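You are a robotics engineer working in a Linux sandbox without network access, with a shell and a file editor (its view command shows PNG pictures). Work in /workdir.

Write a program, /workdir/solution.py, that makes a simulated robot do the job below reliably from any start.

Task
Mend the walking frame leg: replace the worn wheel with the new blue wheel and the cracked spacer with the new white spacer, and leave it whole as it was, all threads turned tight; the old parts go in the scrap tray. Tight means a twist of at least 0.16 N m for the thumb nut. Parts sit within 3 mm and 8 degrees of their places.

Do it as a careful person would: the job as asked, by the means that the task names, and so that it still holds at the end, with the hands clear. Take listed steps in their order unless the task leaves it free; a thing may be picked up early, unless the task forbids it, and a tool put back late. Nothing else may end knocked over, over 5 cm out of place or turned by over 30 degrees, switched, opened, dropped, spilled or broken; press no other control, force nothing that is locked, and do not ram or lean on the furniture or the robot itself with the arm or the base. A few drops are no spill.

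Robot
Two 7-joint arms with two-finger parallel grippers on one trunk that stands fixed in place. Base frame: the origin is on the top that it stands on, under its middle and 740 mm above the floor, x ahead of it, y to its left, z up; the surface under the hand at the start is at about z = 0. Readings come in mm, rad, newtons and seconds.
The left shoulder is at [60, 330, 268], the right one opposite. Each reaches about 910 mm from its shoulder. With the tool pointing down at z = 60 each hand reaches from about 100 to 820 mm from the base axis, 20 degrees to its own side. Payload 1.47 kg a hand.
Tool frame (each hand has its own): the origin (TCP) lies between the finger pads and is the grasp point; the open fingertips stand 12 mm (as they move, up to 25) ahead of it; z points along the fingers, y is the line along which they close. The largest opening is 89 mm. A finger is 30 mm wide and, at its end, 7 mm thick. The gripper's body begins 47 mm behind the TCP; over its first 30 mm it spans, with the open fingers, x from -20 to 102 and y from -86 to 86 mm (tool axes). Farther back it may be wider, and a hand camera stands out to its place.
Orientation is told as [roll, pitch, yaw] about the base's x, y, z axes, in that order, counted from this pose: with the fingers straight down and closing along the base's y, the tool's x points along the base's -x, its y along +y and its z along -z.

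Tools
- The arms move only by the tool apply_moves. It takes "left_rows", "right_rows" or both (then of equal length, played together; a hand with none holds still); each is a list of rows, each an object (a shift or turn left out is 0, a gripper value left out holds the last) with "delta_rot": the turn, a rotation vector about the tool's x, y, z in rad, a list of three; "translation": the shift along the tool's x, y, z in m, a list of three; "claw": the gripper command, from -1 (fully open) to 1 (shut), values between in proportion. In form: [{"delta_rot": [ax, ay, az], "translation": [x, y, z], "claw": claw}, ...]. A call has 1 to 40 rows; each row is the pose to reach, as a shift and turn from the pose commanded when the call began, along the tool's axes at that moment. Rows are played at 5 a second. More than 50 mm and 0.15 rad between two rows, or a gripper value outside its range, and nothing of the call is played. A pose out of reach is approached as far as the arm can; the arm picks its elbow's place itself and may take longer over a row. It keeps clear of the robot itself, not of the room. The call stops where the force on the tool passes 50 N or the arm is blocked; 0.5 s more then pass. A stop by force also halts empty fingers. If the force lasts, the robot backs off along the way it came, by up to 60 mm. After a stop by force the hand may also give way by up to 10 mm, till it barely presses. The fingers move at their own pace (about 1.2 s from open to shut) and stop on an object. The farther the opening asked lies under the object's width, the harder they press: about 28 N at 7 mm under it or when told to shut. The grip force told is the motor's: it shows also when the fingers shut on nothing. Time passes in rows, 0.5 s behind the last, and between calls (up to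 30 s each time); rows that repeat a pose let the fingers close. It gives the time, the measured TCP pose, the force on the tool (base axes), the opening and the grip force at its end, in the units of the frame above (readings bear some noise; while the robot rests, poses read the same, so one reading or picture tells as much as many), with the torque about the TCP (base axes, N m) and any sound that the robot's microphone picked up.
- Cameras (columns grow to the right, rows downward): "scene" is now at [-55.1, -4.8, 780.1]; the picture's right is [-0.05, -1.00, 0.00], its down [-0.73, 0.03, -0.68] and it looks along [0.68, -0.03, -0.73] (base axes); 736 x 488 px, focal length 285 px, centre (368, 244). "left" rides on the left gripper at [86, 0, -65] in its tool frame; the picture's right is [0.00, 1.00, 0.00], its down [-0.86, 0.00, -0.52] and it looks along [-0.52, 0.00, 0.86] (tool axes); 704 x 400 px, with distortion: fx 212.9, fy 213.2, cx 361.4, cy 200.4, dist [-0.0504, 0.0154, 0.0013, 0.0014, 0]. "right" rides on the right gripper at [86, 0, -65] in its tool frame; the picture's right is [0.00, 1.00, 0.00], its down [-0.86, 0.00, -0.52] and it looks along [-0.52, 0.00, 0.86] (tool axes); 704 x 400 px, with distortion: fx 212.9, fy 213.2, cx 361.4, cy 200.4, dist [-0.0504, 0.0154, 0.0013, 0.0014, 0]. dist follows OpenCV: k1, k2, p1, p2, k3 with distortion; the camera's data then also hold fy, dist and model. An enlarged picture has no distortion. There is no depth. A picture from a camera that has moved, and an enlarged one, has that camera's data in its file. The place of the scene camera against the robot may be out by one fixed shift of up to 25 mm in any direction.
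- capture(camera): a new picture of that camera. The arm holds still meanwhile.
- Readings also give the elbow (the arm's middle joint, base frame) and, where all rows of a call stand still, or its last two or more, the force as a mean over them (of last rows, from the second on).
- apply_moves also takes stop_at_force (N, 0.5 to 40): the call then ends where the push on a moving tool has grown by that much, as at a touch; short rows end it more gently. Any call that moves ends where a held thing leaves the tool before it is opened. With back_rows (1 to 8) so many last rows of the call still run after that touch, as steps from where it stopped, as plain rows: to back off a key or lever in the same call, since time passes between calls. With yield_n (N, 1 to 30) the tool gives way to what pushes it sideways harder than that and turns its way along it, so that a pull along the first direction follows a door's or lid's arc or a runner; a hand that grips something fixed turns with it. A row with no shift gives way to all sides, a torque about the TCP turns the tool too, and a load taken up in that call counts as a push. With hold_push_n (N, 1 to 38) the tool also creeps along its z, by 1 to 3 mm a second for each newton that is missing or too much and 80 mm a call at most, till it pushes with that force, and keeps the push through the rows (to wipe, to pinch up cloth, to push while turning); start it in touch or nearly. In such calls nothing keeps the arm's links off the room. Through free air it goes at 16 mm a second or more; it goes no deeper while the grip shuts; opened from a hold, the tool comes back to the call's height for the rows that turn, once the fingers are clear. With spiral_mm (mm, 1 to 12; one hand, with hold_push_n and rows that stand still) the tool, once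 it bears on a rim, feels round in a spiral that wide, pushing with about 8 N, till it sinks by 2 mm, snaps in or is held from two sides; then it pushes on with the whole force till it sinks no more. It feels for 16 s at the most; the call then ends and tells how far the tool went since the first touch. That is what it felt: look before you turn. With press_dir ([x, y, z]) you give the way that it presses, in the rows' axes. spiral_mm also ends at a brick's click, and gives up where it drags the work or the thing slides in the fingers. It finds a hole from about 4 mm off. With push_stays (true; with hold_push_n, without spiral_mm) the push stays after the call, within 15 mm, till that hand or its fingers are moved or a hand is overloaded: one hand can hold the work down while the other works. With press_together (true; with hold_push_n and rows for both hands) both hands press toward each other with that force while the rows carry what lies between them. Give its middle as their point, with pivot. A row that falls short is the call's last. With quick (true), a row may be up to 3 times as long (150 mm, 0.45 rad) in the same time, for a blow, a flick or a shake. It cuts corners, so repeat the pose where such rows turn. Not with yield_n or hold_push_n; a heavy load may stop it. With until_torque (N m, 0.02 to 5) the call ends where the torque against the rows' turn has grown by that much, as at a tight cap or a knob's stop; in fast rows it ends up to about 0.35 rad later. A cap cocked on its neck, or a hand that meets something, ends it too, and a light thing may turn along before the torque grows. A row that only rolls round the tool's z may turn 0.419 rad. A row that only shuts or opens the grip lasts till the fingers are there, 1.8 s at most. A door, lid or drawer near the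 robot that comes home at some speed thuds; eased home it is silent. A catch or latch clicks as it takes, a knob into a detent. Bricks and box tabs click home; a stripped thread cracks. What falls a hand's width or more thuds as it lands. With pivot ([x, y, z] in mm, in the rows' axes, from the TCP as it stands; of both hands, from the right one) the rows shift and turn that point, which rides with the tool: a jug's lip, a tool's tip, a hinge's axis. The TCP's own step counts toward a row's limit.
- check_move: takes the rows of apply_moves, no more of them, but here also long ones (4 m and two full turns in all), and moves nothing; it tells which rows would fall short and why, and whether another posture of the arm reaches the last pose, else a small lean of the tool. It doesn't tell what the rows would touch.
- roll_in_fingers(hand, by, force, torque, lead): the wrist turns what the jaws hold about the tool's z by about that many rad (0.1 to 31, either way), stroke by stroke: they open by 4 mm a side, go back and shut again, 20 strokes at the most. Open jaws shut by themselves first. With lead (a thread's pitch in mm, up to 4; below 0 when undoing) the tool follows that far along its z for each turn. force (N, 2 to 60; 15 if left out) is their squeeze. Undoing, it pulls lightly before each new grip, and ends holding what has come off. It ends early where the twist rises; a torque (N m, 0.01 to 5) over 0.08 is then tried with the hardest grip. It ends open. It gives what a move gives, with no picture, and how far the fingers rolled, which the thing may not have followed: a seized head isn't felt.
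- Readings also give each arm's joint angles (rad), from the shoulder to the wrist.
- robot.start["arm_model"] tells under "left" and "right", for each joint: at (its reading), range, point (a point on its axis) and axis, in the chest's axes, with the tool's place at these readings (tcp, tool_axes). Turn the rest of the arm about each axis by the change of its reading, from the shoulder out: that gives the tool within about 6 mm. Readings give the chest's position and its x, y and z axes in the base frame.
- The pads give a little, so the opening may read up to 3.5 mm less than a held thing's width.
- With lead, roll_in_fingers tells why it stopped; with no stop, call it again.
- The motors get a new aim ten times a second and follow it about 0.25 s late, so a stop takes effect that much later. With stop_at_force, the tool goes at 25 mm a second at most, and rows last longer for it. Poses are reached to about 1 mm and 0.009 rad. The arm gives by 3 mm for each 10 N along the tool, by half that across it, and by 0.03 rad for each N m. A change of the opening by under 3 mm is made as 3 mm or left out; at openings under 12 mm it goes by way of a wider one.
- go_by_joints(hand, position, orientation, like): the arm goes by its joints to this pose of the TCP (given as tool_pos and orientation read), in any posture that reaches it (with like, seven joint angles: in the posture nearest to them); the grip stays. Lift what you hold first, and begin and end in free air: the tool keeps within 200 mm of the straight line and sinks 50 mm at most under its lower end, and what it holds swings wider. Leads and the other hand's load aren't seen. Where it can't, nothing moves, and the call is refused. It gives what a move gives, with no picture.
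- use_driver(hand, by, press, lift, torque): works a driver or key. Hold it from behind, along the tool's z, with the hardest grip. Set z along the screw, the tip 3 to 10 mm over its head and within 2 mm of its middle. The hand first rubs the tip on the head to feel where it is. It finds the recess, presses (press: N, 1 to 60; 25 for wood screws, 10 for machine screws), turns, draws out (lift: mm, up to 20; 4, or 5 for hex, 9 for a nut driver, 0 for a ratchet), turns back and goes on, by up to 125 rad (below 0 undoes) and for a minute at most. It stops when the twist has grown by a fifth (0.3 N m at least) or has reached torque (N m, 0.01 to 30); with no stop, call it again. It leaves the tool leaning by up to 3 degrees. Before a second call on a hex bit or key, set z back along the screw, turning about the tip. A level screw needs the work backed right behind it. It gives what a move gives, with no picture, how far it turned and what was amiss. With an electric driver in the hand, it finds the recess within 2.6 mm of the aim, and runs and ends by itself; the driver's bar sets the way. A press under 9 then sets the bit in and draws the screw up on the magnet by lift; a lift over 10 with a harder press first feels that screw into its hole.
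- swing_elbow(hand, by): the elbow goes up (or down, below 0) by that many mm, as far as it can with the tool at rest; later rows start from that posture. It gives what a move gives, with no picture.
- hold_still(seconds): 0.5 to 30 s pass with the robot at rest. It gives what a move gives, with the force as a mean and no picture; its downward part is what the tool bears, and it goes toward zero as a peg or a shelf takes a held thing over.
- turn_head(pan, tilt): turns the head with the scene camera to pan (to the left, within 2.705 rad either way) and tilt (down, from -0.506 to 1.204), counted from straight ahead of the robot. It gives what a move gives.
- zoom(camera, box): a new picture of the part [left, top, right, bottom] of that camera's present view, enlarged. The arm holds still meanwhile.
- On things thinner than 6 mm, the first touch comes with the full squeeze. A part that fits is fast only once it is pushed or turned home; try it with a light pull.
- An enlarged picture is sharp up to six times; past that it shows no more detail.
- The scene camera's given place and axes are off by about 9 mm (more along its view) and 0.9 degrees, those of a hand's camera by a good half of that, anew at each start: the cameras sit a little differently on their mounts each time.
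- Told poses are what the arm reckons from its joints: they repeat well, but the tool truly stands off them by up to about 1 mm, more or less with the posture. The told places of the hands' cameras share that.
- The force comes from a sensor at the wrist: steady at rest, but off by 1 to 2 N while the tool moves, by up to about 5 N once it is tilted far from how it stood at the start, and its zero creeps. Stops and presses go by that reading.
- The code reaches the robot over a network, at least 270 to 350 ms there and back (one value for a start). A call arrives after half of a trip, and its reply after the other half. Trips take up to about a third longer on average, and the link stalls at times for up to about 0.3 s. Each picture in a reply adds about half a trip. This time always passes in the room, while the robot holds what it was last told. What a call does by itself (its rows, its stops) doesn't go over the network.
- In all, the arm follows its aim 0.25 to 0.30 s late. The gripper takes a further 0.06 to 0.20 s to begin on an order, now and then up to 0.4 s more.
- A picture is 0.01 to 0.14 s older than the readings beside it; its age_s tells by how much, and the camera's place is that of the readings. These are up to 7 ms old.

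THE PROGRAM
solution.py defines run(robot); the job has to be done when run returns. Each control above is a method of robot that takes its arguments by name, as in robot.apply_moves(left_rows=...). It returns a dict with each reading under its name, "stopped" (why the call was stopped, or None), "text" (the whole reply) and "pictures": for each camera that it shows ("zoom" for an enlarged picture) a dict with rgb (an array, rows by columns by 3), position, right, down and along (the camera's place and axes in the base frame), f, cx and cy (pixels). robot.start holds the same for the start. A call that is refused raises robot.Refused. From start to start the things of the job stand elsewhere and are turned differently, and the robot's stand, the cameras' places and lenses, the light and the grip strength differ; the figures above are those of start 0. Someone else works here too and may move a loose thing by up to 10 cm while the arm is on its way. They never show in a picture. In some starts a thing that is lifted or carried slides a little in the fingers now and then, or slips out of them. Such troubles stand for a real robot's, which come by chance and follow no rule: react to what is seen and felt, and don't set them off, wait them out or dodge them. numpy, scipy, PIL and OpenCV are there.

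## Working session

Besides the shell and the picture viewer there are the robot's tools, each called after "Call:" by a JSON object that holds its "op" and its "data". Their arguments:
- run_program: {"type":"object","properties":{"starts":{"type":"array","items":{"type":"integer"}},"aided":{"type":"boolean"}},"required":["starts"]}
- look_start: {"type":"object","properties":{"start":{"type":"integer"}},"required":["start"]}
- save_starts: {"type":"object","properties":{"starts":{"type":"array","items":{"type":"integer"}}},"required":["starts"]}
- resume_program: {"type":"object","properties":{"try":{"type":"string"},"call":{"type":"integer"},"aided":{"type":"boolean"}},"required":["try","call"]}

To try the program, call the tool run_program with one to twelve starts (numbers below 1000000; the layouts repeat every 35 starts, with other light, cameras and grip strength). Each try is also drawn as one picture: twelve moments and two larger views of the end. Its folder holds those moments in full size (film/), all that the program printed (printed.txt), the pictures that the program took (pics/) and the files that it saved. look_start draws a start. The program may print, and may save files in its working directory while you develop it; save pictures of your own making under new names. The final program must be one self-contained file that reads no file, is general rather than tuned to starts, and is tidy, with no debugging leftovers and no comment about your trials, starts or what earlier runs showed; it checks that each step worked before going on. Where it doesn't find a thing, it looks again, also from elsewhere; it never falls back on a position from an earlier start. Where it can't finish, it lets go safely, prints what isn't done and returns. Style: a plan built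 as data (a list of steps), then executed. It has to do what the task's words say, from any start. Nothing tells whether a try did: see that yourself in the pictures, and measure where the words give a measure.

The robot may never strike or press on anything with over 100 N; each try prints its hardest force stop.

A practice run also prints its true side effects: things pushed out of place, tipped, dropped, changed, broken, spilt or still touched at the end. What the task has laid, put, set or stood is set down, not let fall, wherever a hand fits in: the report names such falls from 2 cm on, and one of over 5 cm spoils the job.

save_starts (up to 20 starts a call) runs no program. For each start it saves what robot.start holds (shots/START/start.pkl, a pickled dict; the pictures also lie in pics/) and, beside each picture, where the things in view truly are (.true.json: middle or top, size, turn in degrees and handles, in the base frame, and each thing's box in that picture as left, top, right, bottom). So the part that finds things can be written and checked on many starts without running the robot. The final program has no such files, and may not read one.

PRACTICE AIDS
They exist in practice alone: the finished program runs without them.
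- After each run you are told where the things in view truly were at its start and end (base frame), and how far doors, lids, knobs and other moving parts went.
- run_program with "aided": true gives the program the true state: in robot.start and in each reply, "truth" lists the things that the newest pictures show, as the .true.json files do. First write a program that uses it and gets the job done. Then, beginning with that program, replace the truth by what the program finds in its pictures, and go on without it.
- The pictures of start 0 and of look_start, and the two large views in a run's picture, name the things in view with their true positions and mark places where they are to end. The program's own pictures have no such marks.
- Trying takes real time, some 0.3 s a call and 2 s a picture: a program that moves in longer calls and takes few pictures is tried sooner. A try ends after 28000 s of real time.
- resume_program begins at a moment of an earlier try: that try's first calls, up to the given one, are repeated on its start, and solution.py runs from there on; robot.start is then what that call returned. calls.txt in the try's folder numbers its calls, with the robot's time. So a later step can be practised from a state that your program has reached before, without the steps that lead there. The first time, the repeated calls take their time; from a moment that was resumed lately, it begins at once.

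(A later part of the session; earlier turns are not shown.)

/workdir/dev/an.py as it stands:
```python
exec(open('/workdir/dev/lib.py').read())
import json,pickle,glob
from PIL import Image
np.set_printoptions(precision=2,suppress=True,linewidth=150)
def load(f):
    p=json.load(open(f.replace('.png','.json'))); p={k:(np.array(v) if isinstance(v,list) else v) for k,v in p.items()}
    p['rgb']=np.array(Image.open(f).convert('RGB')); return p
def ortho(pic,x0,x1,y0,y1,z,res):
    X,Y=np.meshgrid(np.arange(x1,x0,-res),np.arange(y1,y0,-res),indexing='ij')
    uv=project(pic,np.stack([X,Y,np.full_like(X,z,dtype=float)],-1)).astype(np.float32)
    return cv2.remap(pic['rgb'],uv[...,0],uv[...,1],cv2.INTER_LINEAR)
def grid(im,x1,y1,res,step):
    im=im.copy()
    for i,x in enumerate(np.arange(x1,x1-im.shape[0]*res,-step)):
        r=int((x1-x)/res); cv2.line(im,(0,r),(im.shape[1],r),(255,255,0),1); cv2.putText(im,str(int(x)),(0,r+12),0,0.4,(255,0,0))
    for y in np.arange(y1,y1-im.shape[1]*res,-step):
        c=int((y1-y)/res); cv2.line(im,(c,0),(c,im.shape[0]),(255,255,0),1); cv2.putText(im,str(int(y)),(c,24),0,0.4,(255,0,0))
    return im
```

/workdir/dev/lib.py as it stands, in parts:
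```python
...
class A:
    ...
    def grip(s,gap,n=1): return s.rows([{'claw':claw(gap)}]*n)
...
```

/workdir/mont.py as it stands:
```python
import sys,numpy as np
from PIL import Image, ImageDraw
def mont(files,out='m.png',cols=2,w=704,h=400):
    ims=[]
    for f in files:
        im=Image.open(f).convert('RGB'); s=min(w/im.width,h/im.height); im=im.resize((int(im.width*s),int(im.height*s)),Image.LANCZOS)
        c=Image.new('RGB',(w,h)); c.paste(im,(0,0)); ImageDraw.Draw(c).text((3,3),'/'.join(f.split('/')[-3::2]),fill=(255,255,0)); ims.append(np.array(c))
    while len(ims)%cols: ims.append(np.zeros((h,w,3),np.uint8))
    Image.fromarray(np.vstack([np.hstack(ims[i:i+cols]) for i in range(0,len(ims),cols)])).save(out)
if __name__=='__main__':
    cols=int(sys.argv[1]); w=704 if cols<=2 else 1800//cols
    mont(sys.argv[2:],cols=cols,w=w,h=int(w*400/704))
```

View /workdir/m.png

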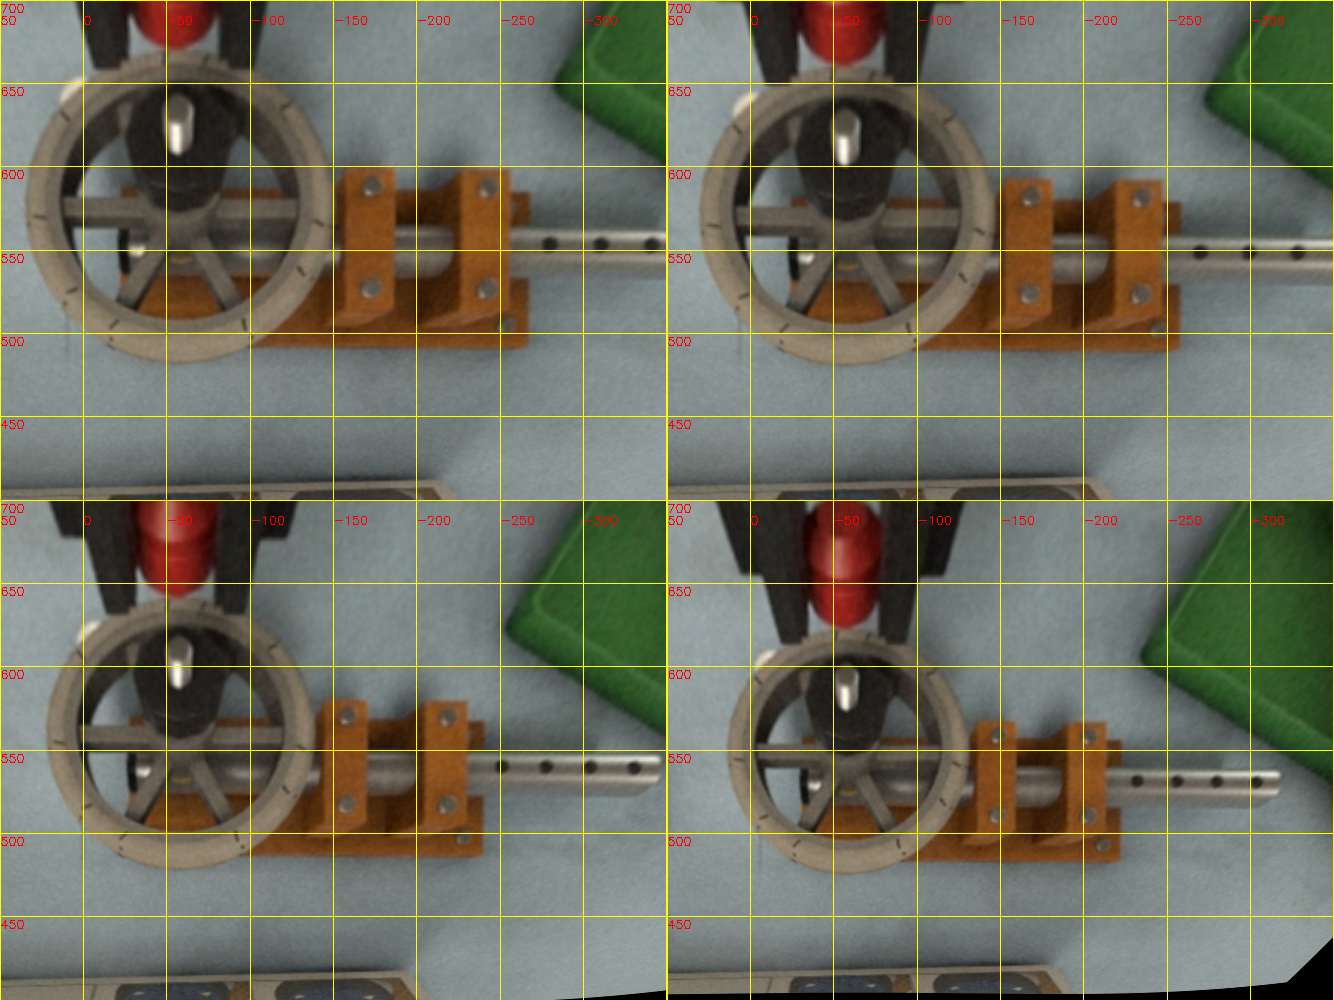

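View /workdir/m2.png

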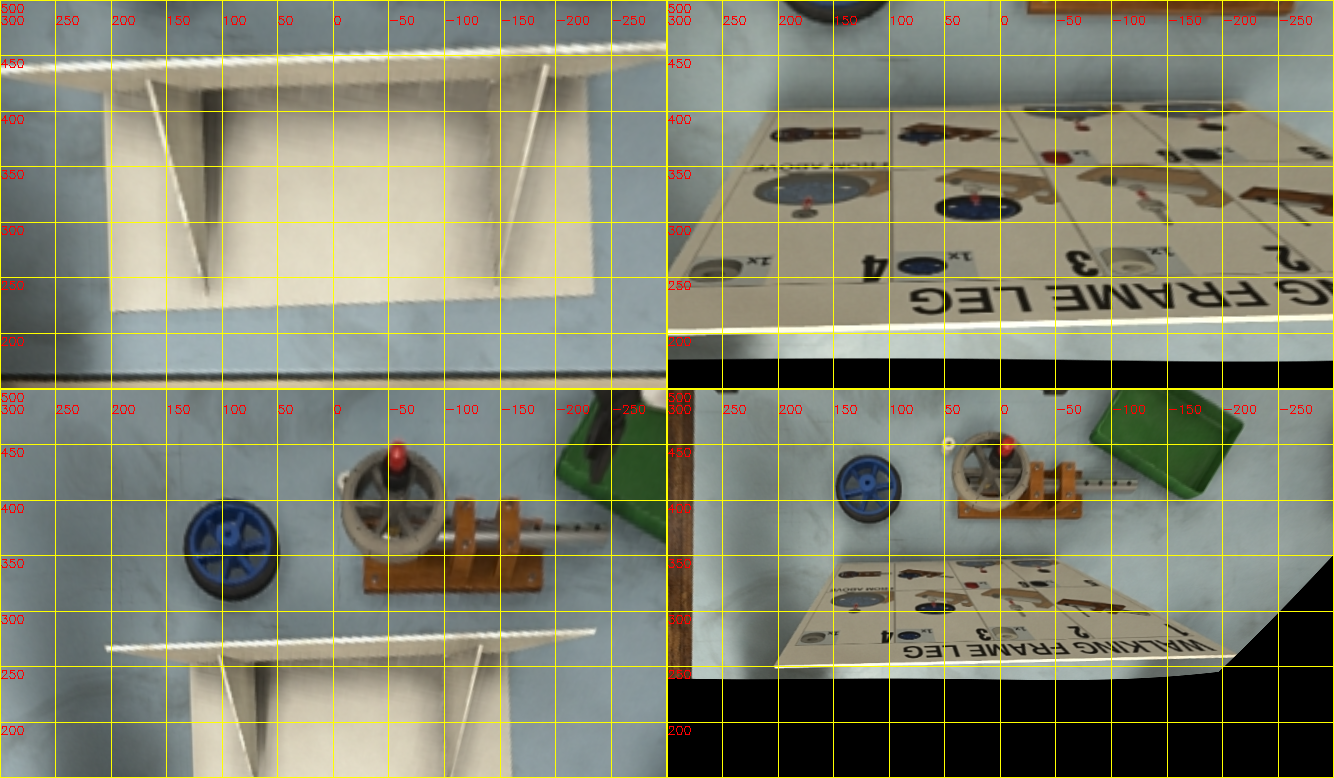

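```bash
cd /workdir
mkdir -p src; cat > src/a_geometry.py <<'E'
"""Mend the walking frame leg: swap its worn wheel and cracked spacer for new ones.

Lengths are in mm, angles in rad and forces in N, all in the robot's base frame.
A hand's pose is (x, y, z, heading, tilt): the place of the TCP, the direction in which
the hand's camera stands out, and the hand's lean toward that side.  The pads stay
upright in every such pose, so each of them can take an upright round part.
"""
import itertools
from dataclasses import dataclass, field

import cv2
import numpy as np
from scipy.optimize import least_squares, minimize
from scipy.spatial.transform import Rotation

UP = np.array([0.0, 0.0, 1.0])


class Trouble(Exception):
    """Something did not work out; the step may be tried again."""


def unit(v):
    return v / np.maximum(np.linalg.norm(v, axis=-1, keepdims=True), 1e-9)


def dot(a, b):
    return np.sum(a * b, axis=-1)


def level(angle):
    """The level unit vector that points along this angle."""
    return np.stack([np.cos(angle), np.sin(angle), np.zeros_like(angle, dtype=float)], axis=-1)


def at_height(point, z):
    return np.array([point[0], point[1], z], float)


# ---------------------------------------------------------------- the things of the job

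@dataclass(frozen=True)
class Kind:
    """A round part; heights count from its underside."""
    colour: str
    outline: tuple      # (radius, height) corners of its side, from the bottom up
    seat: float         # height of its underside when it sits on the axle
    grip_from: float    # how far down its side the fingertips may go
    axle_tilts: tuple   # leans of the hand with which it can come off or go on the axle

    @property
    def height(self):
        return self.outline[-1][1]

    @property
    def radius(self):
        return max(r for r, _ in self.outline)

    @property
    def width(self):
        """Its width where the fingers take it."""
        return 2 * max(r for r, z in self.outline if z > self.grip_from + 5)


WHEEL_OUTLINE = ((56, 0), (62.5, 7), (62.5, 17), (56, 24), (15, 24), (15, 38))
SPACER_OUTLINE = ((12, 0), (12, 16))
ANY_TILT = (0.0, -0.26, 0.26, -0.52, 0.52, -0.78)
PAST_THE_AXLE = (0.52,)     # an upright hand would meet the axle's tip with its palm
KINDS = {
    "end cap": Kind("red", ((9, 0), (9, 13.5), (5.5, 18)), 135, 1.5, (0.0,)),
    "thumb nut": Kind("black", ((15.7, 0), (15.7, 16)), 115.5, 1.5, (0.0,)),
    "steel collar": Kind("steel", ((12, 0), (12, 9)), 106, 1.5, (0.0,)),
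    "worn wheel": Kind("grey", WHEEL_OUTLINE, 68, 21, ANY_TILT),
    "blue wheel": Kind("blue", WHEEL_OUTLINE, 68, 21, ANY_TILT),
    "cracked spacer": Kind("yellow", SPACER_OUTLINE, 52, 1.5, PAST_THE_AXLE),
    "white spacer": Kind("white", SPACER_OUTLINE, 52, 1.5, PAST_THE_AXLE),
}
AXLE_TOP, AXLE_RADIUS = 145.0, 4.0
THREAD_PITCH, THREAD_START = 1.25, 123.5
TRAY_HALF, TRAY_WALL, TRAY_FLOOR = (115.0, 80.0), 26.0, 4.0
# The leaflet is a wedge: half its width, and the (depth, height) corners of its side.
LEAFLET_HALF, LEAFLET_SIDE = 210.0, ((96.5, 0.0), (-56.5, 265.0), (-96.5, 0.0))
# Base plate, clamps and tube of the leg: from and to (counted from the axle), half width, height.
LEG_BLOCKS = ((-37, 197, 47, 13), (72, 168, 37, 58), (-30, 272, 14, 49))


@dataclass
class Part:
    name: str
    place: str                  # "axle", "bench", "tray" or "hand"
    base: np.ndarray = None     # the middle of its underside; None while it is not found
    axis: np.ndarray = field(default_factory=UP.copy)

    @property
    def kind(self):
        return KINDS[self.name]


# ---------------------------------------------------------------- room: distances to solids

def block(middle, angle, half, height):
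    along, across = level(angle), level(angle + np.pi / 2)

    def distance(points):
        d = points - at_height(middle, 0)
        out = np.stack([abs(d @ along) - half[0], abs(d @ across) - half[1], d[..., 2] - height], axis=-1)
        return np.linalg.norm(np.maximum(out, 0), axis=-1) + np.minimum(out.max(axis=-1), 0)
    return distance


def post(base, radius, height):
    def distance(points):
        d = points - base
        side = np.hypot(d[..., 0], d[..., 1]) - radius
        end = abs(d[..., 2] - height / 2) - height / 2
        return np.hypot(np.maximum(side, 0), np.maximum(end, 0)) + np.minimum(np.maximum(side, end), 0)
    return distance


def wedge(middle, axes, spare):
    """The leaflet; the columns of axes are its depth, width and height directions."""
    corners = np.array(LEAFLET_SIDE)
    edges = np.roll(corners, -1, axis=0) - corners

    def distance(points):
        d = (points - middle) @ axes
        to = d[..., None, ::2] - corners
        share = np.clip(dot(to, edges) / dot(edges, edges), 0, 1)
        side = np.linalg.norm(to - share[..., None] * edges, axis=-1).min(axis=-1)
        inside = (edges[:, 0] * to[..., 1] > edges[:, 1] * to[..., 0]).all(axis=-1)
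        side, end = np.where(inside, -side, side), abs(d[..., 1]) - LEAFLET_HALF
        outside = np.hypot(np.maximum(side, 0), np.maximum(end, 0))
        return outside + np.minimum(np.maximum(side, end), 0) - spare
    return distance


class World:
    """What is known of the bench."""

    def __init__(self):
        self.parts = {name: Part(name, "bench" if name in ("blue wheel", "white spacer") else "axle")
                      for name in KINDS}
        self.axle = None            # the axle's foot on the bench top
        self.leg_angle = None       # direction from the axle along the leg
        self.tray = None            # middle, angle of its long side
        self.leaflet = None         # middle of its foot, axes
        self.bare_spots = None      # points with bare bench top all round

    def set_axle(self, point):
        self.axle = at_height(point, 0)
        for part in self.parts.values():
            if part.place == "axle":
                part.base = at_height(point, part.kind.seat)

    def solids(self):
        """(name, distance function) of all that a hand has to keep clear of."""
        found = [("axle", post(self.axle, AXLE_RADIUS + 2, AXLE_TOP))]
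        for start, end, half, height in LEG_BLOCKS:
            middle = self.axle + level(self.leg_angle) * (start + end) / 2
            found.append(("leg", block(middle, self.leg_angle, ((end - start) / 2, half), height)))
        if self.leaflet is not None:
            found.append(("leaflet", wedge(*self.leaflet, spare=10)))
        if self.tray is not None:
            middle, angle = self.tray
            for turn in range(4):
                out, length = TRAY_HALF[turn % 2], TRAY_HALF[1 - turn % 2]
                side = angle + turn * np.pi / 2
                found.append(("tray", block(middle + level(side) * (out - 2), side, (3, length), TRAY_WALL)))
        for part in self.parts.values():
            if part.place != "hand" and part.base is not None:
                kind = part.kind
                name = "axle" if part.place == "axle" else part.name
                if part.axis[2] > 0.9:
                    found.append((name, post(part.base, kind.width / 2, kind.height)))
                    found.append((name, post(part.base, kind.radius, min(kind.height, 25))))
                else:
                    middle = part.base + part.axis * kind.height / 2
                    reach = np.hypot(kind.radius, kind.height / 2)
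                    found.append((name, post(at_height(middle, 0), reach, middle[2] + kind.radius)))
        return found


# ---------------------------------------------------------------- the arm's shape and reach

SHOULDER = np.array([60.0, 330.0, 268.0])
UPPER_ARM, FOREARM = (293.0, 52.5), (342.5, 77.5)       # length along the link, offset of the elbow
WRIST_BACK, WRIST_OFFSET = 247.0, 76.0
MAX_STRETCH, MAX_TWIST, MIN_BEND = 640.0, 2.75, 0.35
TIP_DEPTH, PAD_HALF = 25.3, 15.0                        # fingertips ahead of the TCP when nearly shut
OPEN_BY = 22.0                                          # opening beyond a part's width


def tool_axes(poses):
    """The tool's x, y and z axes as columns."""
    heading, tilt = poses[..., 3], poses[..., 4, None]
    out = level(heading)
    return np.stack([out * np.cos(tilt) - UP * np.sin(tilt), level(heading - np.pi / 2),
                     -out * np.sin(tilt) - UP * np.cos(tilt)], axis=-1)


def raised(poses, by):
    return poses + np.array([0, 0, by, 0, 0])


def grip_offset(kind, tilt):
    """Where the middle of an upright part's underside lies in the tool frame when it is held."""
    toward_low_corner = 7.0 * np.clip(tilt / 0.3, -1, 1)
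    below = kind.grip_from + (PAD_HALF - abs(toward_low_corner)) * abs(np.sin(tilt))
    return np.array([toward_low_corner + below * np.sin(tilt), 0, TIP_DEPTH + below * np.cos(tilt)])


def pose_for(point, offset, heading, tilt):
    """The pose(s) in which the tool-frame offset lies at the point."""
    poses = np.zeros(np.shape(heading) + (5,))
    poses[..., 3], poses[..., 4] = heading, tilt
    poses[..., :3] = point - tool_axes(poses) @ offset
    return poses


def finger_balls(gap):
    """(x, y, z, radius) of balls that cover the fingers, in the tool frame."""
    return np.array([(x, side * (gap / 2 + radius - 2), z, radius) for side in (-1, 1) for x in (-9, 0, 9)
                     for z, radius in ((19, 6), (5, 8), (-12, 10))])


def body_balls(gap):
    knuckles = [(0, side * (gap / 2 + 21), z, 20) for side in (-1, 1) for z in (-35, -60)]
    palm = [(0, y, -67, 20) for y in (-30, 0, 30)]
    shaft = [(0, 0, -115, 48), (0, 0, -160, 46), (0, 0, -205, 46), (0, 0, -WRIST_BACK, 50)]
    camera = [(86, 0, -68, 30), (60, 0, -105, 22)]
    return np.array(knuckles + palm + shaft + camera, float)


def load_balls(kind, offset, axis):
    """Balls that cover a held part whose underside and axis are given in the tool frame."""
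    if kind.radius < 30:
        return np.array([[*(offset + axis * kind.height / 2), np.hypot(kind.radius, kind.height / 2)]])
    one = unit(np.cross(axis, [0, 1, 0]))
    two = np.cross(axis, one)
    return np.array([[*(offset + 12 * axis + (kind.radius - 12) * (np.cos(a) * one + np.sin(a) * two)), 13]
                     for a in np.arange(16) * np.pi / 8])


class Reach:
    """What one arm can do with its elbow up."""

    def __init__(self, sign):
        self.sign = sign
        self.shoulder = SHOULDER * [1, sign, 1]

    def outward(self, points):
        d = points[..., :2] - self.shoulder[:2]
        return np.arctan2(d[..., 1], d[..., 0])

    def posture(self, poses):
        """Stretch, wrist twist and wrist bend, the elbow, and balls that cover the links."""
        axes = tool_axes(poses)
        x, z = axes[..., 0], axes[..., 2]
        upper, fore = np.hypot(*UPPER_ARM), np.hypot(*FOREARM)
        flange = poses[:, :3] - WRIST_BACK * z
        along = unit(flange - self.shoulder)
        for _ in range(6):
            offset = unit(along - dot(along, z)[:, None] * z)
            wrist = flange - WRIST_OFFSET * offset
            span = wrist - self.shoulder
            stretch, flat = np.linalg.norm(span, axis=-1), unit(span * [1, 1, 0])
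            lean = np.arctan2(dot(span, flat), span[:, 2])

            def corner(near, far):
                return np.arccos(np.clip((near ** 2 + stretch ** 2 - far ** 2) / (2 * near * stretch), -1, 1))

            def leaning(angle):
                return flat * np.sin(angle)[:, None] + UP * np.cos(angle)[:, None]
            along = leaning(lean + corner(fore, upper) + np.arctan2(*FOREARM[::-1]))
        elbow = self.shoulder + upper * leaning(lean - corner(upper, fore))
        upward = leaning(lean - corner(upper, fore) - np.arctan2(*UPPER_ARM[::-1]))
        aside = np.cross(UP, flat)
        middles = ([wrist - along * back for back in (0, 70, 140, 210)]
                   + [elbow + aside * shift for shift in (-40, 0, 40)]
                   + [self.shoulder + upward * out for out in (130, 190, 250)])
        radii = np.array([62, 55, 52, 55, 55, 55, 55, 62, 60, 58])
        twist = np.arctan2(-dot(np.cross(offset, x), z), dot(offset, x))
        bend = np.arccos(np.clip(dot(along, z), -1, 1))
        return stretch, twist, bend, elbow, np.stack(middles, axis=1), radii

    def margins(self, poses, solids, gap, load=None, touching=()):
        """For each pose: how far it is from the arm's limits and from the nearest solid.

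        Both are in mm and below 0 where the pose won't do.  Fingers and load may come
        close to the solids named in touching.
        """
        stretch, twist, bend, _, links, link_radii = self.posture(poses)
        turned = np.maximum(abs(twist), abs(poses[:, 3] - self.outward(poses)) - 0.3)
        out = np.linalg.norm(poses[:, :2] - self.shoulder[:2], axis=-1)
        limits = np.min([MAX_STRETCH - stretch, 100 * (MAX_TWIST - turned), 100 * (bend - MIN_BEND), out - 230], axis=0)
        room = np.full(len(poses), 60.0)
        good = limits > -40
        tips = finger_balls(gap) if load is None else np.vstack([finger_balls(gap), load])
        balls = np.vstack([tips, body_balls(gap)])
        points = poses[good, None, :3] + np.einsum("nij,kj->nki", tool_axes(poses[good]), balls[:, :3])
        points = np.concatenate([points, links[good]], axis=1)
        radii = np.concatenate([balls[:, 3], link_radii])
        radii[:len(tips)] += 2
        radii[len(tips):] += 5
        least = (points[:, len(tips):, 2] - radii[len(tips):]).min(axis=1) * 4
        for name, distance in solids:
            first = len(tips) if name in touching else 0
            least = np.minimum(least, (distance(points[:, first:]) - radii[first:]).min(axis=1))
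        room[good] = np.minimum(least, 60)
        return limits, room

    def best_heading(self, point, offset, tilt, lift, solids, gap, load=None, touching=(), near=None):
        """(cost, pose) of the best way to bring the offset straight down to the point, or None."""
        headings = self.outward(point) + np.linspace(-2.8, 2.8, 29)
        poses = pose_for(point, offset, headings, tilt)
        column = np.concatenate([raised(poses, lift * share) for share in (0, 0.5, 1)])
        limits, room = (m.reshape(3, -1).min(axis=0) for m in self.margins(column, solids, gap, load, touching))
        cost = np.maximum(0, 45 - limits) + 1.5 * np.maximum(0, 25 - room)
        cost += 3 * abs(headings - (self.outward(point) if near is None else near))
        cost[(limits < 0) | (room < 0)] = np.inf
        best = np.argmin(cost)
        return (cost[best], poses[best]) if np.isfinite(cost[best]) else None

    def route(self, start, goal, solids, gap, load=None, touching=()):
        """Way points from start to goal through free air: the lowest roomy way that is found."""
        ends = self.margins(np.array([start, goal]), solids, gap, load, touching)
        low = min(start[2], goal[2])
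        ways = [[start, goal]]
        for z in low + np.array([0, 30, 60, 100, 140, 180, 230, 280, 330]):
            ways.append([start, raised(start, max(0, z - start[2])), raised(goal, max(0, z - goal[2])), goal])
        chance = np.random.default_rng(0)
        inward = -np.append(level(self.outward((start + goal) / 2)), [0, 0])
        for size in np.linspace(0.3, 1.3, 250):
            middle = [start + share * (goal - start) + size * inward * chance.uniform(0, 150)
                      + size * chance.uniform([-90, -90, 0, -0.8, 0], [90, 90, 220, 0.8, 0])
                      for share in np.sort(chance.choice([0, 0, 0.5, 1, 1], 2))]
            ways.append([start, *middle, goal])
        for want, tried in ((20, ways[:10]), (10, ways), (0, ways)):
            least_limit, least_room = min(want / 2, ends[0].min() - 1), min(want, ends[1].min() - 1)
            for way in tried:
                limits, room = self.margins(between(way, 12, 0.1), solids, gap, load, touching)
                if limits.min() >= least_limit and room.min() >= least_room:
                    return way
        raise Trouble("no free way for the arm")


def between(way, step, turn):
    """Poses along the way points, at most step and turn apart."""
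    poses = []
    for a, b in zip(way, way[1:]):
        count = int(np.ceil(max(np.linalg.norm((b - a)[:3]) / step, np.linalg.norm((b - a)[3:]) / turn, 0.1)))
        poses.extend(a + (b - a) * (i + 1) / count for i in range(count))
    return np.array(poses)
E
cat > src/b_choice.py <<'E'


# ---------------------------------------------------------------- choosing hand, grip and place

@dataclass
class Transfer:
    """One carry: the hand, its poses at both ends, and where the part is left."""
    side: str
    take: np.ndarray
    put: np.ndarray
    place: str
    spot: np.ndarray
    cost: float


REACH = {"left": Reach(1), "right": Reach(-1)}
HOVER = 48.0


def lift_from(place, spot):
    """How far a part rises from its spot until it, and the empty fingers, are in free air."""
    return AXLE_TOP + 22 - spot[2] if place == "axle" else HOVER


def spots_for(world, part, place):
    """(cost, point) of the spots at this place that could take the part, best first."""
    kind = part.kind
    if place == "axle":
        return [(0.0, at_height(world.axle, kind.seat))]
    if place == "tray":
        middle, angle = world.tray
        offsets = ([(u, 0) for u in (-32, 32)] if kind.radius > 30
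                   else itertools.product((-80, -62, 62, 80), (-35, 0, 35)))
        return [(0.0, at_height(middle + u * level(angle) + v * level(angle + np.pi / 2), TRAY_FLOOR))
                for u, v in offsets]
    spots = world.bare_spots
    room = np.min([distance(spots + 10 * UP) for name, distance in world.solids() if name != part.name], axis=0)
    room -= kind.radius
    if world.tray is not None:
        room[block(*world.tray, TRAY_HALF, TRAY_WALL)(spots) < 0] = 0
    cost = 0.12 * np.linalg.norm(spots - world.axle, axis=1) + 0.8 * np.maximum(0, 70 - room)
    return [(cost[i], spots[i]) for i in np.argsort(cost) if room[i] > 32]


def station(world, side, part, place, spot, tilt, near=None):
    """(cost, pose) for taking or leaving the upright part at a spot with this lean, or None."""
    kind = part.kind
    if place == "axle" and tilt not in kind.axle_tilts:
        return None
    offset = grip_offset(kind, tilt)
    if offset[2] - TIP_DEPTH > kind.height - 3:
        return None
    solids = [solid for solid in world.solids() if solid[0] != part.name]
    load = load_balls(kind, offset, -np.array([np.sin(tilt), 0, np.cos(tilt)])) if place == "tray" else None
    touching = ("axle", "leg") if place == "axle" else ()
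    return REACH[side].best_heading(spot, offset, tilt, lift_from(place, spot), solids,
                                    kind.width + OPEN_BY, load, touching, near)


def best_put(world, side, part, place, tilt, near=None, tries=10, onward=None):
    """(cost, pose, spot) for leaving the part; onward(spot) gives the cost of what follows from there."""
    best = None
    for spot_cost, spot in spots_for(world, part, place):
        found = station(world, side, part, place, spot, tilt, near)
        later = 0.0 if found is None or onward is None else onward(spot)
        if found is None or later is None:
            continue
        if best is None or spot_cost + found[0] + later < best[0]:
            best = (spot_cost + found[0] + later, found[1], spot)
        tries -= 1
        if tries == 0:
            break
    return best


def choose_transfer(world, part, place, side_costs):
    """The best carry toward the place: straight there, or to a spot on the bench to take it anew."""
    grips = list(itertools.product(REACH, ANY_TILT))

    def grip_cost(side, tilt):
        return side_costs[side] + 25 * abs(tilt)

    takes = {grip: found for grip in grips
             if (found := station(world, grip[0], part, part.place, part.base, grip[1]))}
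    options = []
    for (side, tilt), (cost, pose) in takes.items():
        if put := best_put(world, side, part, place, tilt, pose[3]):
            options.append(Transfer(side, pose, put[1], place, put[2], cost + put[0] + grip_cost(side, tilt)))
    if place != "bench" and takes and min((option.cost for option in options), default=np.inf) > 95:
        ends = {grip: put[0] + grip_cost(*grip) for grip in grips
                if (put := best_put(world, grip[0], part, place, grip[1]))}
        if ends:
            last_side, last_tilt = last = min(ends, key=ends.get)

            def onward(spot):
                again = station(world, last_side, part, "bench", spot, last_tilt)
                return again and again[0] + ends[last]
            for side, tilt in sorted(takes, key=lambda grip: takes[grip][0] + grip_cost(*grip))[:3]:
                cost, pose = takes[side, tilt]
                if put := best_put(world, side, part, "bench", tilt, pose[3], 25, onward):
                    options.append(Transfer(side, pose, put[1], "bench", put[2],
                                            cost + put[0] + grip_cost(side, tilt) + 10))
    if not options:
        raise Trouble(f"no hand can bring the {part.name} to the {place}")
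    return min(options, key=lambda option: option.cost)
E
cat > dev/plan_test.py <<'E'
import json,os,time,sys
exec(open('src/a_geometry.py').read()+open('src/b_choice.py').read())
np.set_printoptions(precision=2,suppress=True,linewidth=150)
def truth(s):
    T={}
    for c in ['scene','left','right']:
        for t in json.load(open(f'shots/{s}/pics/000_{c}.true.json'))['things']: T[t['name']]=t
    return T
def world_of(T):
    w=World(); w.set_axle(T['worn wheel']['centre']); w.leg_angle=-np.pi/2
    for n in ('blue wheel','white spacer'):
        if n in T: w.parts[n].base=at_height(T[n]['centre'],0)
    t=T['scrap tray']; w.tray=(at_height(t.get('top',t.get('centre')),0),np.radians(t['yaw']))
    if 'leaflet' in T:
        l=T['leaflet']; w.leaflet=(at_height(l['centre'],0),Rotation.from_euler('z',np.radians(l['yaw']-90)).as_matrix())
    w.bare_spots=np.array([[x,y,0] for x in w.axle[0]+np.arange(-200,211,30) for y in w.axle[1]+np.arange(-450,400,30)],float)
    return w
STEPS=[('end cap','bench'),('thumb nut','bench'),('steel collar','bench'),('worn wheel','tray'),('cracked spacer','tray'),('white spacer','axle'),('blue wheel','axle'),('steel collar','axle'),('thumb nut','axle'),('end cap','axle')]
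if __name__=='__main__':
  for s in [int(a) for a in sys.argv[1:]] or [x for x in range(35) if x not in (6,9,15,28,30)]+[63]:
    w=world_of(truth(s)); t0=time.time(); out=[]
    d={k:np.linalg.norm(w.axle[:2]-r.shoulder[:2]) for k,r in REACH.items()}; worker=min(d,key=d.get)
    sc={k:0 if k==worker else 15 for k in d}
    try:
        for n,pl in STEPS:
            p=w.parts[n]; o=n[:1]+n.split()[1][0]+':'
            for k in range(3):
                if p.place==pl: break
                t=choose_transfer(w,p,pl,sc); tilt=t.take[4]
                a=raised(t.take,lift_from(p.place,p.base)); b=raised(t.put,lift_from(t.place,t.spot)); p.place='hand'
                way=REACH[t.side].route(a,b,w.solids(),p.kind.width,load_balls(p.kind,grip_offset(p.kind,tilt),-np.array([np.sin(tilt),0,np.cos(tilt)])))
                o+=f"{t.side[0].upper()}{np.degrees(tilt):.0f}/{t.cost:.0f}"+('>' if t.place!=pl else '')
                p.place=t.place; p.base=t.spot
            out.append(o)
    except Trouble as e: out.append('TROUBLE '+n+' '+str(e))
    print(s,' '.join(out),'%.0fs'%(time.time()-t0),flush=True)
E
python3 dev/plan_test.py
```

```text
0 ec:R0/42 tn:R0/46 sc:R0/70 ww:R30/46 cs:R30/82 ws:L30/65 bw:R-30/22 sc:R0/27 tn:R0/0 ec:R0/8 2s
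1 ec:R0/62 tn:R0/56 sc:R0/70 ww:R-30/46 cs:R30/91 ws:L30/87 bw:R-30/22 sc:R0/27 tn:R0/12 ec:R0/27 1s
2 ec:R0/18 tn:R0/19 sc:R0/39 ww:R0/45 cs:R30/59 ws:R0/171>R30/63 bw:R-45/33 sc:R0/10 tn:R0/0 ec:R0/0 2s
3 ec:L0/17 tn:L0/24 sc:L0/46 ww:L-45/46 cs:R30/75 ws:L30/50 bw:L30/20 sc:L0/9 tn:L0/0 ec:L0/0 1s
4 ec:R0/24 tn:L0/34 sc:R0/51 ww:R0/43 cs:R30/59 ws:R30/73 bw:R-45/32 sc:R0/29 tn:L0/15 ec:R0/0 1s
5 ec:R0/37 tn:R0/60 sc:R0/71 ww:R-45/47 cs:R30/72 ws:R30/65 bw:R-45/29 sc:R0/35 tn:R0/19 ec:R0/18 2s
7 ec:R0/26 tn:R0/44 sc:L0/75 ww:R0/43 cs:R30/79 ws:L30/90 bw:R-45/33 sc:L0/38 tn:R0/24 ec:R0/4 1s
8 ec:R0/28 tn:R0/45 sc:R0/56 ww:R0/43 cs:R30/79 ws:R30/75 bw:L0/36 sc:R0/16 tn:R0/21 ec:R0/0 2s
10 ec:R0/37 tn:L0/48 sc:R0/56 ww:R0/43 cs:R30/69 ws:R30/99 bw:R-30/23 sc:R0/16 tn:L0/15 ec:R0/13 2s
11 ec:R0/23 tn:L0/34 sc:R0/47 ww:R0/43 cs:R30/77 ws:L30/60 bw:R0/21 sc:R0/9 tn:L0/15 ec:R0/7 1s
12 ec:L0/17 tn:L0/27 sc:L0/43 ww:R0/58 cs:R30/82 ws:L30/48 bw:L30/22 sc:L0/9 tn:L0/0 ec:L0/0 1s
13 ec:L0/28 tn:L0/37 sc:L0/58 ww:R-45/73 cs:L30/194>L-30/80 ws:L30/71 bw:L-30/23 sc:L0/27 tn:L0/0 ec:L0/3 2s
14 ec:R0/16 tn:R0/22 sc:R0/46 ww:R15/46 cs:R30/59 ws:L30/57 bw:R-30/22 sc:R0/11 tn:R0/0 ec:R0/0 1s
16 ec:R0/18 tn:R0/32 sc:R0/71 ww:R0/43 cs:R30/68 ws:R30/66 bw:L30/38 sc:R0/35 tn:R0/8 ec:R0/0 1s
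17 ec:R0/16 tn:R0/24 sc:L0/54 ww:R0/43 cs:R30/71 ws:R30/71 bw:R-30/22 sc:L0/24 tn:R0/0 ec:R0/0 1s
18 ec:R0/18 tn:R0/26 sc:R0/33 ww:R30/45 cs:R30/59 ws:L30/64 bw:R-45/23 sc:R0/9 tn:R0/4 ec:R0/0 1s
19 ec:R0/36 tn:R0/39 sc:L0/60 ww:R0/43 cs:R30/69 ws:R30/72 bw:R-45/23 sc:L0/24 tn:R0/13 ec:R0/7 2s
20 ec:L0/34 tn:L0/42 sc:R0/51 ww:R0/43 cs:R30/69 ws:L30/56 bw:R0/21 sc:R0/30 tn:L0/15 ec:L0/15 2s
21 ec:R0/23 tn:R0/46 sc:R0/55 ww:R-30/45 cs:R30/80 ws:R30/68 bw:R-30/50 sc:R0/13 tn:R0/10 ec:R0/0 1s
22 ec:L0/30 tn:L0/31 sc:L0/61 ww:R-30/60 cs:R30/91 ws:L30/71 bw:L-45/23 sc:L0/32 tn:L0/1 ec:L0/11 2s
23 ec:L0/16 tn:L0/23 sc:L0/50 ww:R0/58 cs:R30/84 ws:L30/44 bw:L30/20 sc:L0/31 tn:L0/3 ec:L0/0 1s
24 ec:L0/26 tn:L0/48 sc:L0/56 ww:R-30/60 cs:R30/107 ws:L30/84 bw:L-30/22 sc:L0/22 tn:L0/30 ec:L0/6 3s
25 ec:L0/20 tn:L0/30 sc:R0/72 ww:R-30/62 cs:R30/103 ws:L30/40 bw:L30/22 sc:R0/32 tn:L0/0 ec:L0/0 3s
26 ec:R0/18 tn:R0/32 sc:R0/41 ww:R0/43 cs:R30/79 ws:R30/54 bw:L-30/39 sc:R0/9 tn:R0/8 ec:R0/0 1s
27 ec:L0/19 tn:L0/29 sc:L0/36 ww:R-45/61 cs:R30/107 ws:L30/92 bw:L30/21 sc:L0/10 tn:L0/11 ec:L0/0 3s
29 ec:L0/28 tn:L0/53 sc:L0/61 ww:R0/58 cs:R30/74 ws:L30/71 bw:L0/21 sc:L0/25 tn:L0/26 ec:L0/11 1s
31 ec:R0/16 tn:R0/18 sc:R0/42 ww:R0/43 cs:R30/64 ws:L30/59 bw:R-30/22 sc:R0/20 tn:R0/0 ec:R0/0 1s
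32 ec:L0/16 tn:L0/20 sc:R0/45 ww:R0/58 cs:R30/74 ws:L30/39 bw:L30/21 sc:R0/24 tn:L0/0 ec:L0/0 1s
33 ec:R0/16 tn:R0/20 sc:R0/29 ww:R0/45 cs:R30/65 ws:L30/59 bw:R0/21 sc:R0/10 tn:R0/0 ec:R0/1 1s
34 ec:L0/32 tn:L0/33 sc:L0/45 ww:R-30/60 cs:R30/100 ws:L30/61 bw:L30/21 sc:L0/9 tn:L0/16 ec:L0/14 3s
63 ec:R0/50 tn:R0/66 sc:R0/71 ww:R30/45 cs:R30/74 ws:L30/110 bw:R-30/23 sc:R0/31 tn:R0/41 ec:R0/17 3s
```

```bash
cd /workdir && ls -la . src dev runs
```

```text
.:
total 4260
drwxr-xr-x  8 agent agent    4096 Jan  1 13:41 .
drwxr-xr-x 22 root  root     4096 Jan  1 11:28 ..
drwxr-xr-x  2 agent agent    4096 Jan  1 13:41 dev
-rw-r--r--  1 agent agent 1292576 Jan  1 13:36 m.png
-rw-r--r--  1 agent agent  820434 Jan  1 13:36 m2.png
-rw-r--r--  1 agent agent 2184622 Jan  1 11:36 m3.png
-rw-r--r--  1 agent agent     729 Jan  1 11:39 mont.py
drwxr-xr-x  2 agent agent    4096 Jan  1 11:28 pics
drwxr-xr-x 15 agent agent    4096 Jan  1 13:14 runs
drwxr-xr-x 52 agent agent    4096 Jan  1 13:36 shots
-rw-r--r--  1 agent agent    5808 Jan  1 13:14 solution.py
drwxr-xr-x  2 agent agent    4096 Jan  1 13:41 src
drwxr-xr-x  3 agent agent    4096 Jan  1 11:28 start0
-rw-r--r--  1 agent agent     615 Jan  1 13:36 t.py
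-rw-r--r--  1 agent agent     784 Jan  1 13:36 tab.py

dev:
total 56
drwxr-xr-x 2 agent agent 4096 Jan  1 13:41 .
drwxr-xr-x 8 agent agent 4096 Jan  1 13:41 ..
-rw-r--r-- 1 agent agent 1051 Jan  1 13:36 an.py
-rw-r--r-- 1 agent agent 1176 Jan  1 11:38 e1.py
-rw-r--r-- 1 agent agent 1400 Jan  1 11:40 e2.py
-rw-r--r-- 1 agent agent 1177 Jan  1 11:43 e3.py
-rw-r--r-- 1 agent agent 1778 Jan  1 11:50 e4.py
-rw-r--r-- 1 agent agent 2278 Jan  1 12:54 e5.py
-rw-r--r-- 1 agent agent 2289 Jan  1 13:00 e6.py
-rw-r--r-- 1 agent agent 1335 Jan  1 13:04 e7.py
-rw-r--r-- 1 agent agent  946 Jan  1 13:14 e8.py
-rw-r--r-- 1 agent agent 1937 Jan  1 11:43 kin.py
-rw-r--r-- 1 agent agent 2925 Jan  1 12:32 lib.py
-rw-r--r-- 1 agent agent 2255 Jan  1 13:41 plan_test.py

runs:
total 60
drwxr-xr-x 15 agent agent 4096 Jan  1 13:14 .
drwxr-xr-x  8 agent agent 4096 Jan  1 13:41 ..
drwxr-xr-x  3 agent agent 4096 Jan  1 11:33 002_start1
drwxr-xr-x  4 agent agent 4096 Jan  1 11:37 004_start6
drwxr-xr-x  4 agent agent 4096 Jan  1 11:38 005_start1
drwxr-xr-x  4 agent agent 4096 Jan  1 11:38 005_start6
drwxr-xr-x  4 agent agent 4096 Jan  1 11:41 006_start17
drwxr-xr-x  4 agent agent 4096 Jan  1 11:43 007_start17
drwxr-xr-x  4 agent agent 4096 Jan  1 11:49 008_start17
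drwxr-xr-x  3 agent agent 4096 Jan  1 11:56 009_start17
drwxr-xr-x  4 agent agent 4096 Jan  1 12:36 010_start17
drwxr-xr-x  4 agent agent 4096 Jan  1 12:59 011_start17
drwxr-xr-x  4 agent agent 4096 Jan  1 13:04 012_start17
drwxr-xr-x  4 agent agent 4096 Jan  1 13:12 013_start17
drwxr-xr-x  4 agent agent 4096 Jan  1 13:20 014_start17

src:
total 32
drwxr-xr-x 2 agent agent  4096 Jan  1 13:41 .
drwxr-xr-x 8 agent agent  4096 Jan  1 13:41 ..
-rw-r--r-- 1 agent agent 16336 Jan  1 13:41 a_geometry.py
-rw-r--r-- 1 agent agent  4754 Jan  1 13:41 b_choice.py
```

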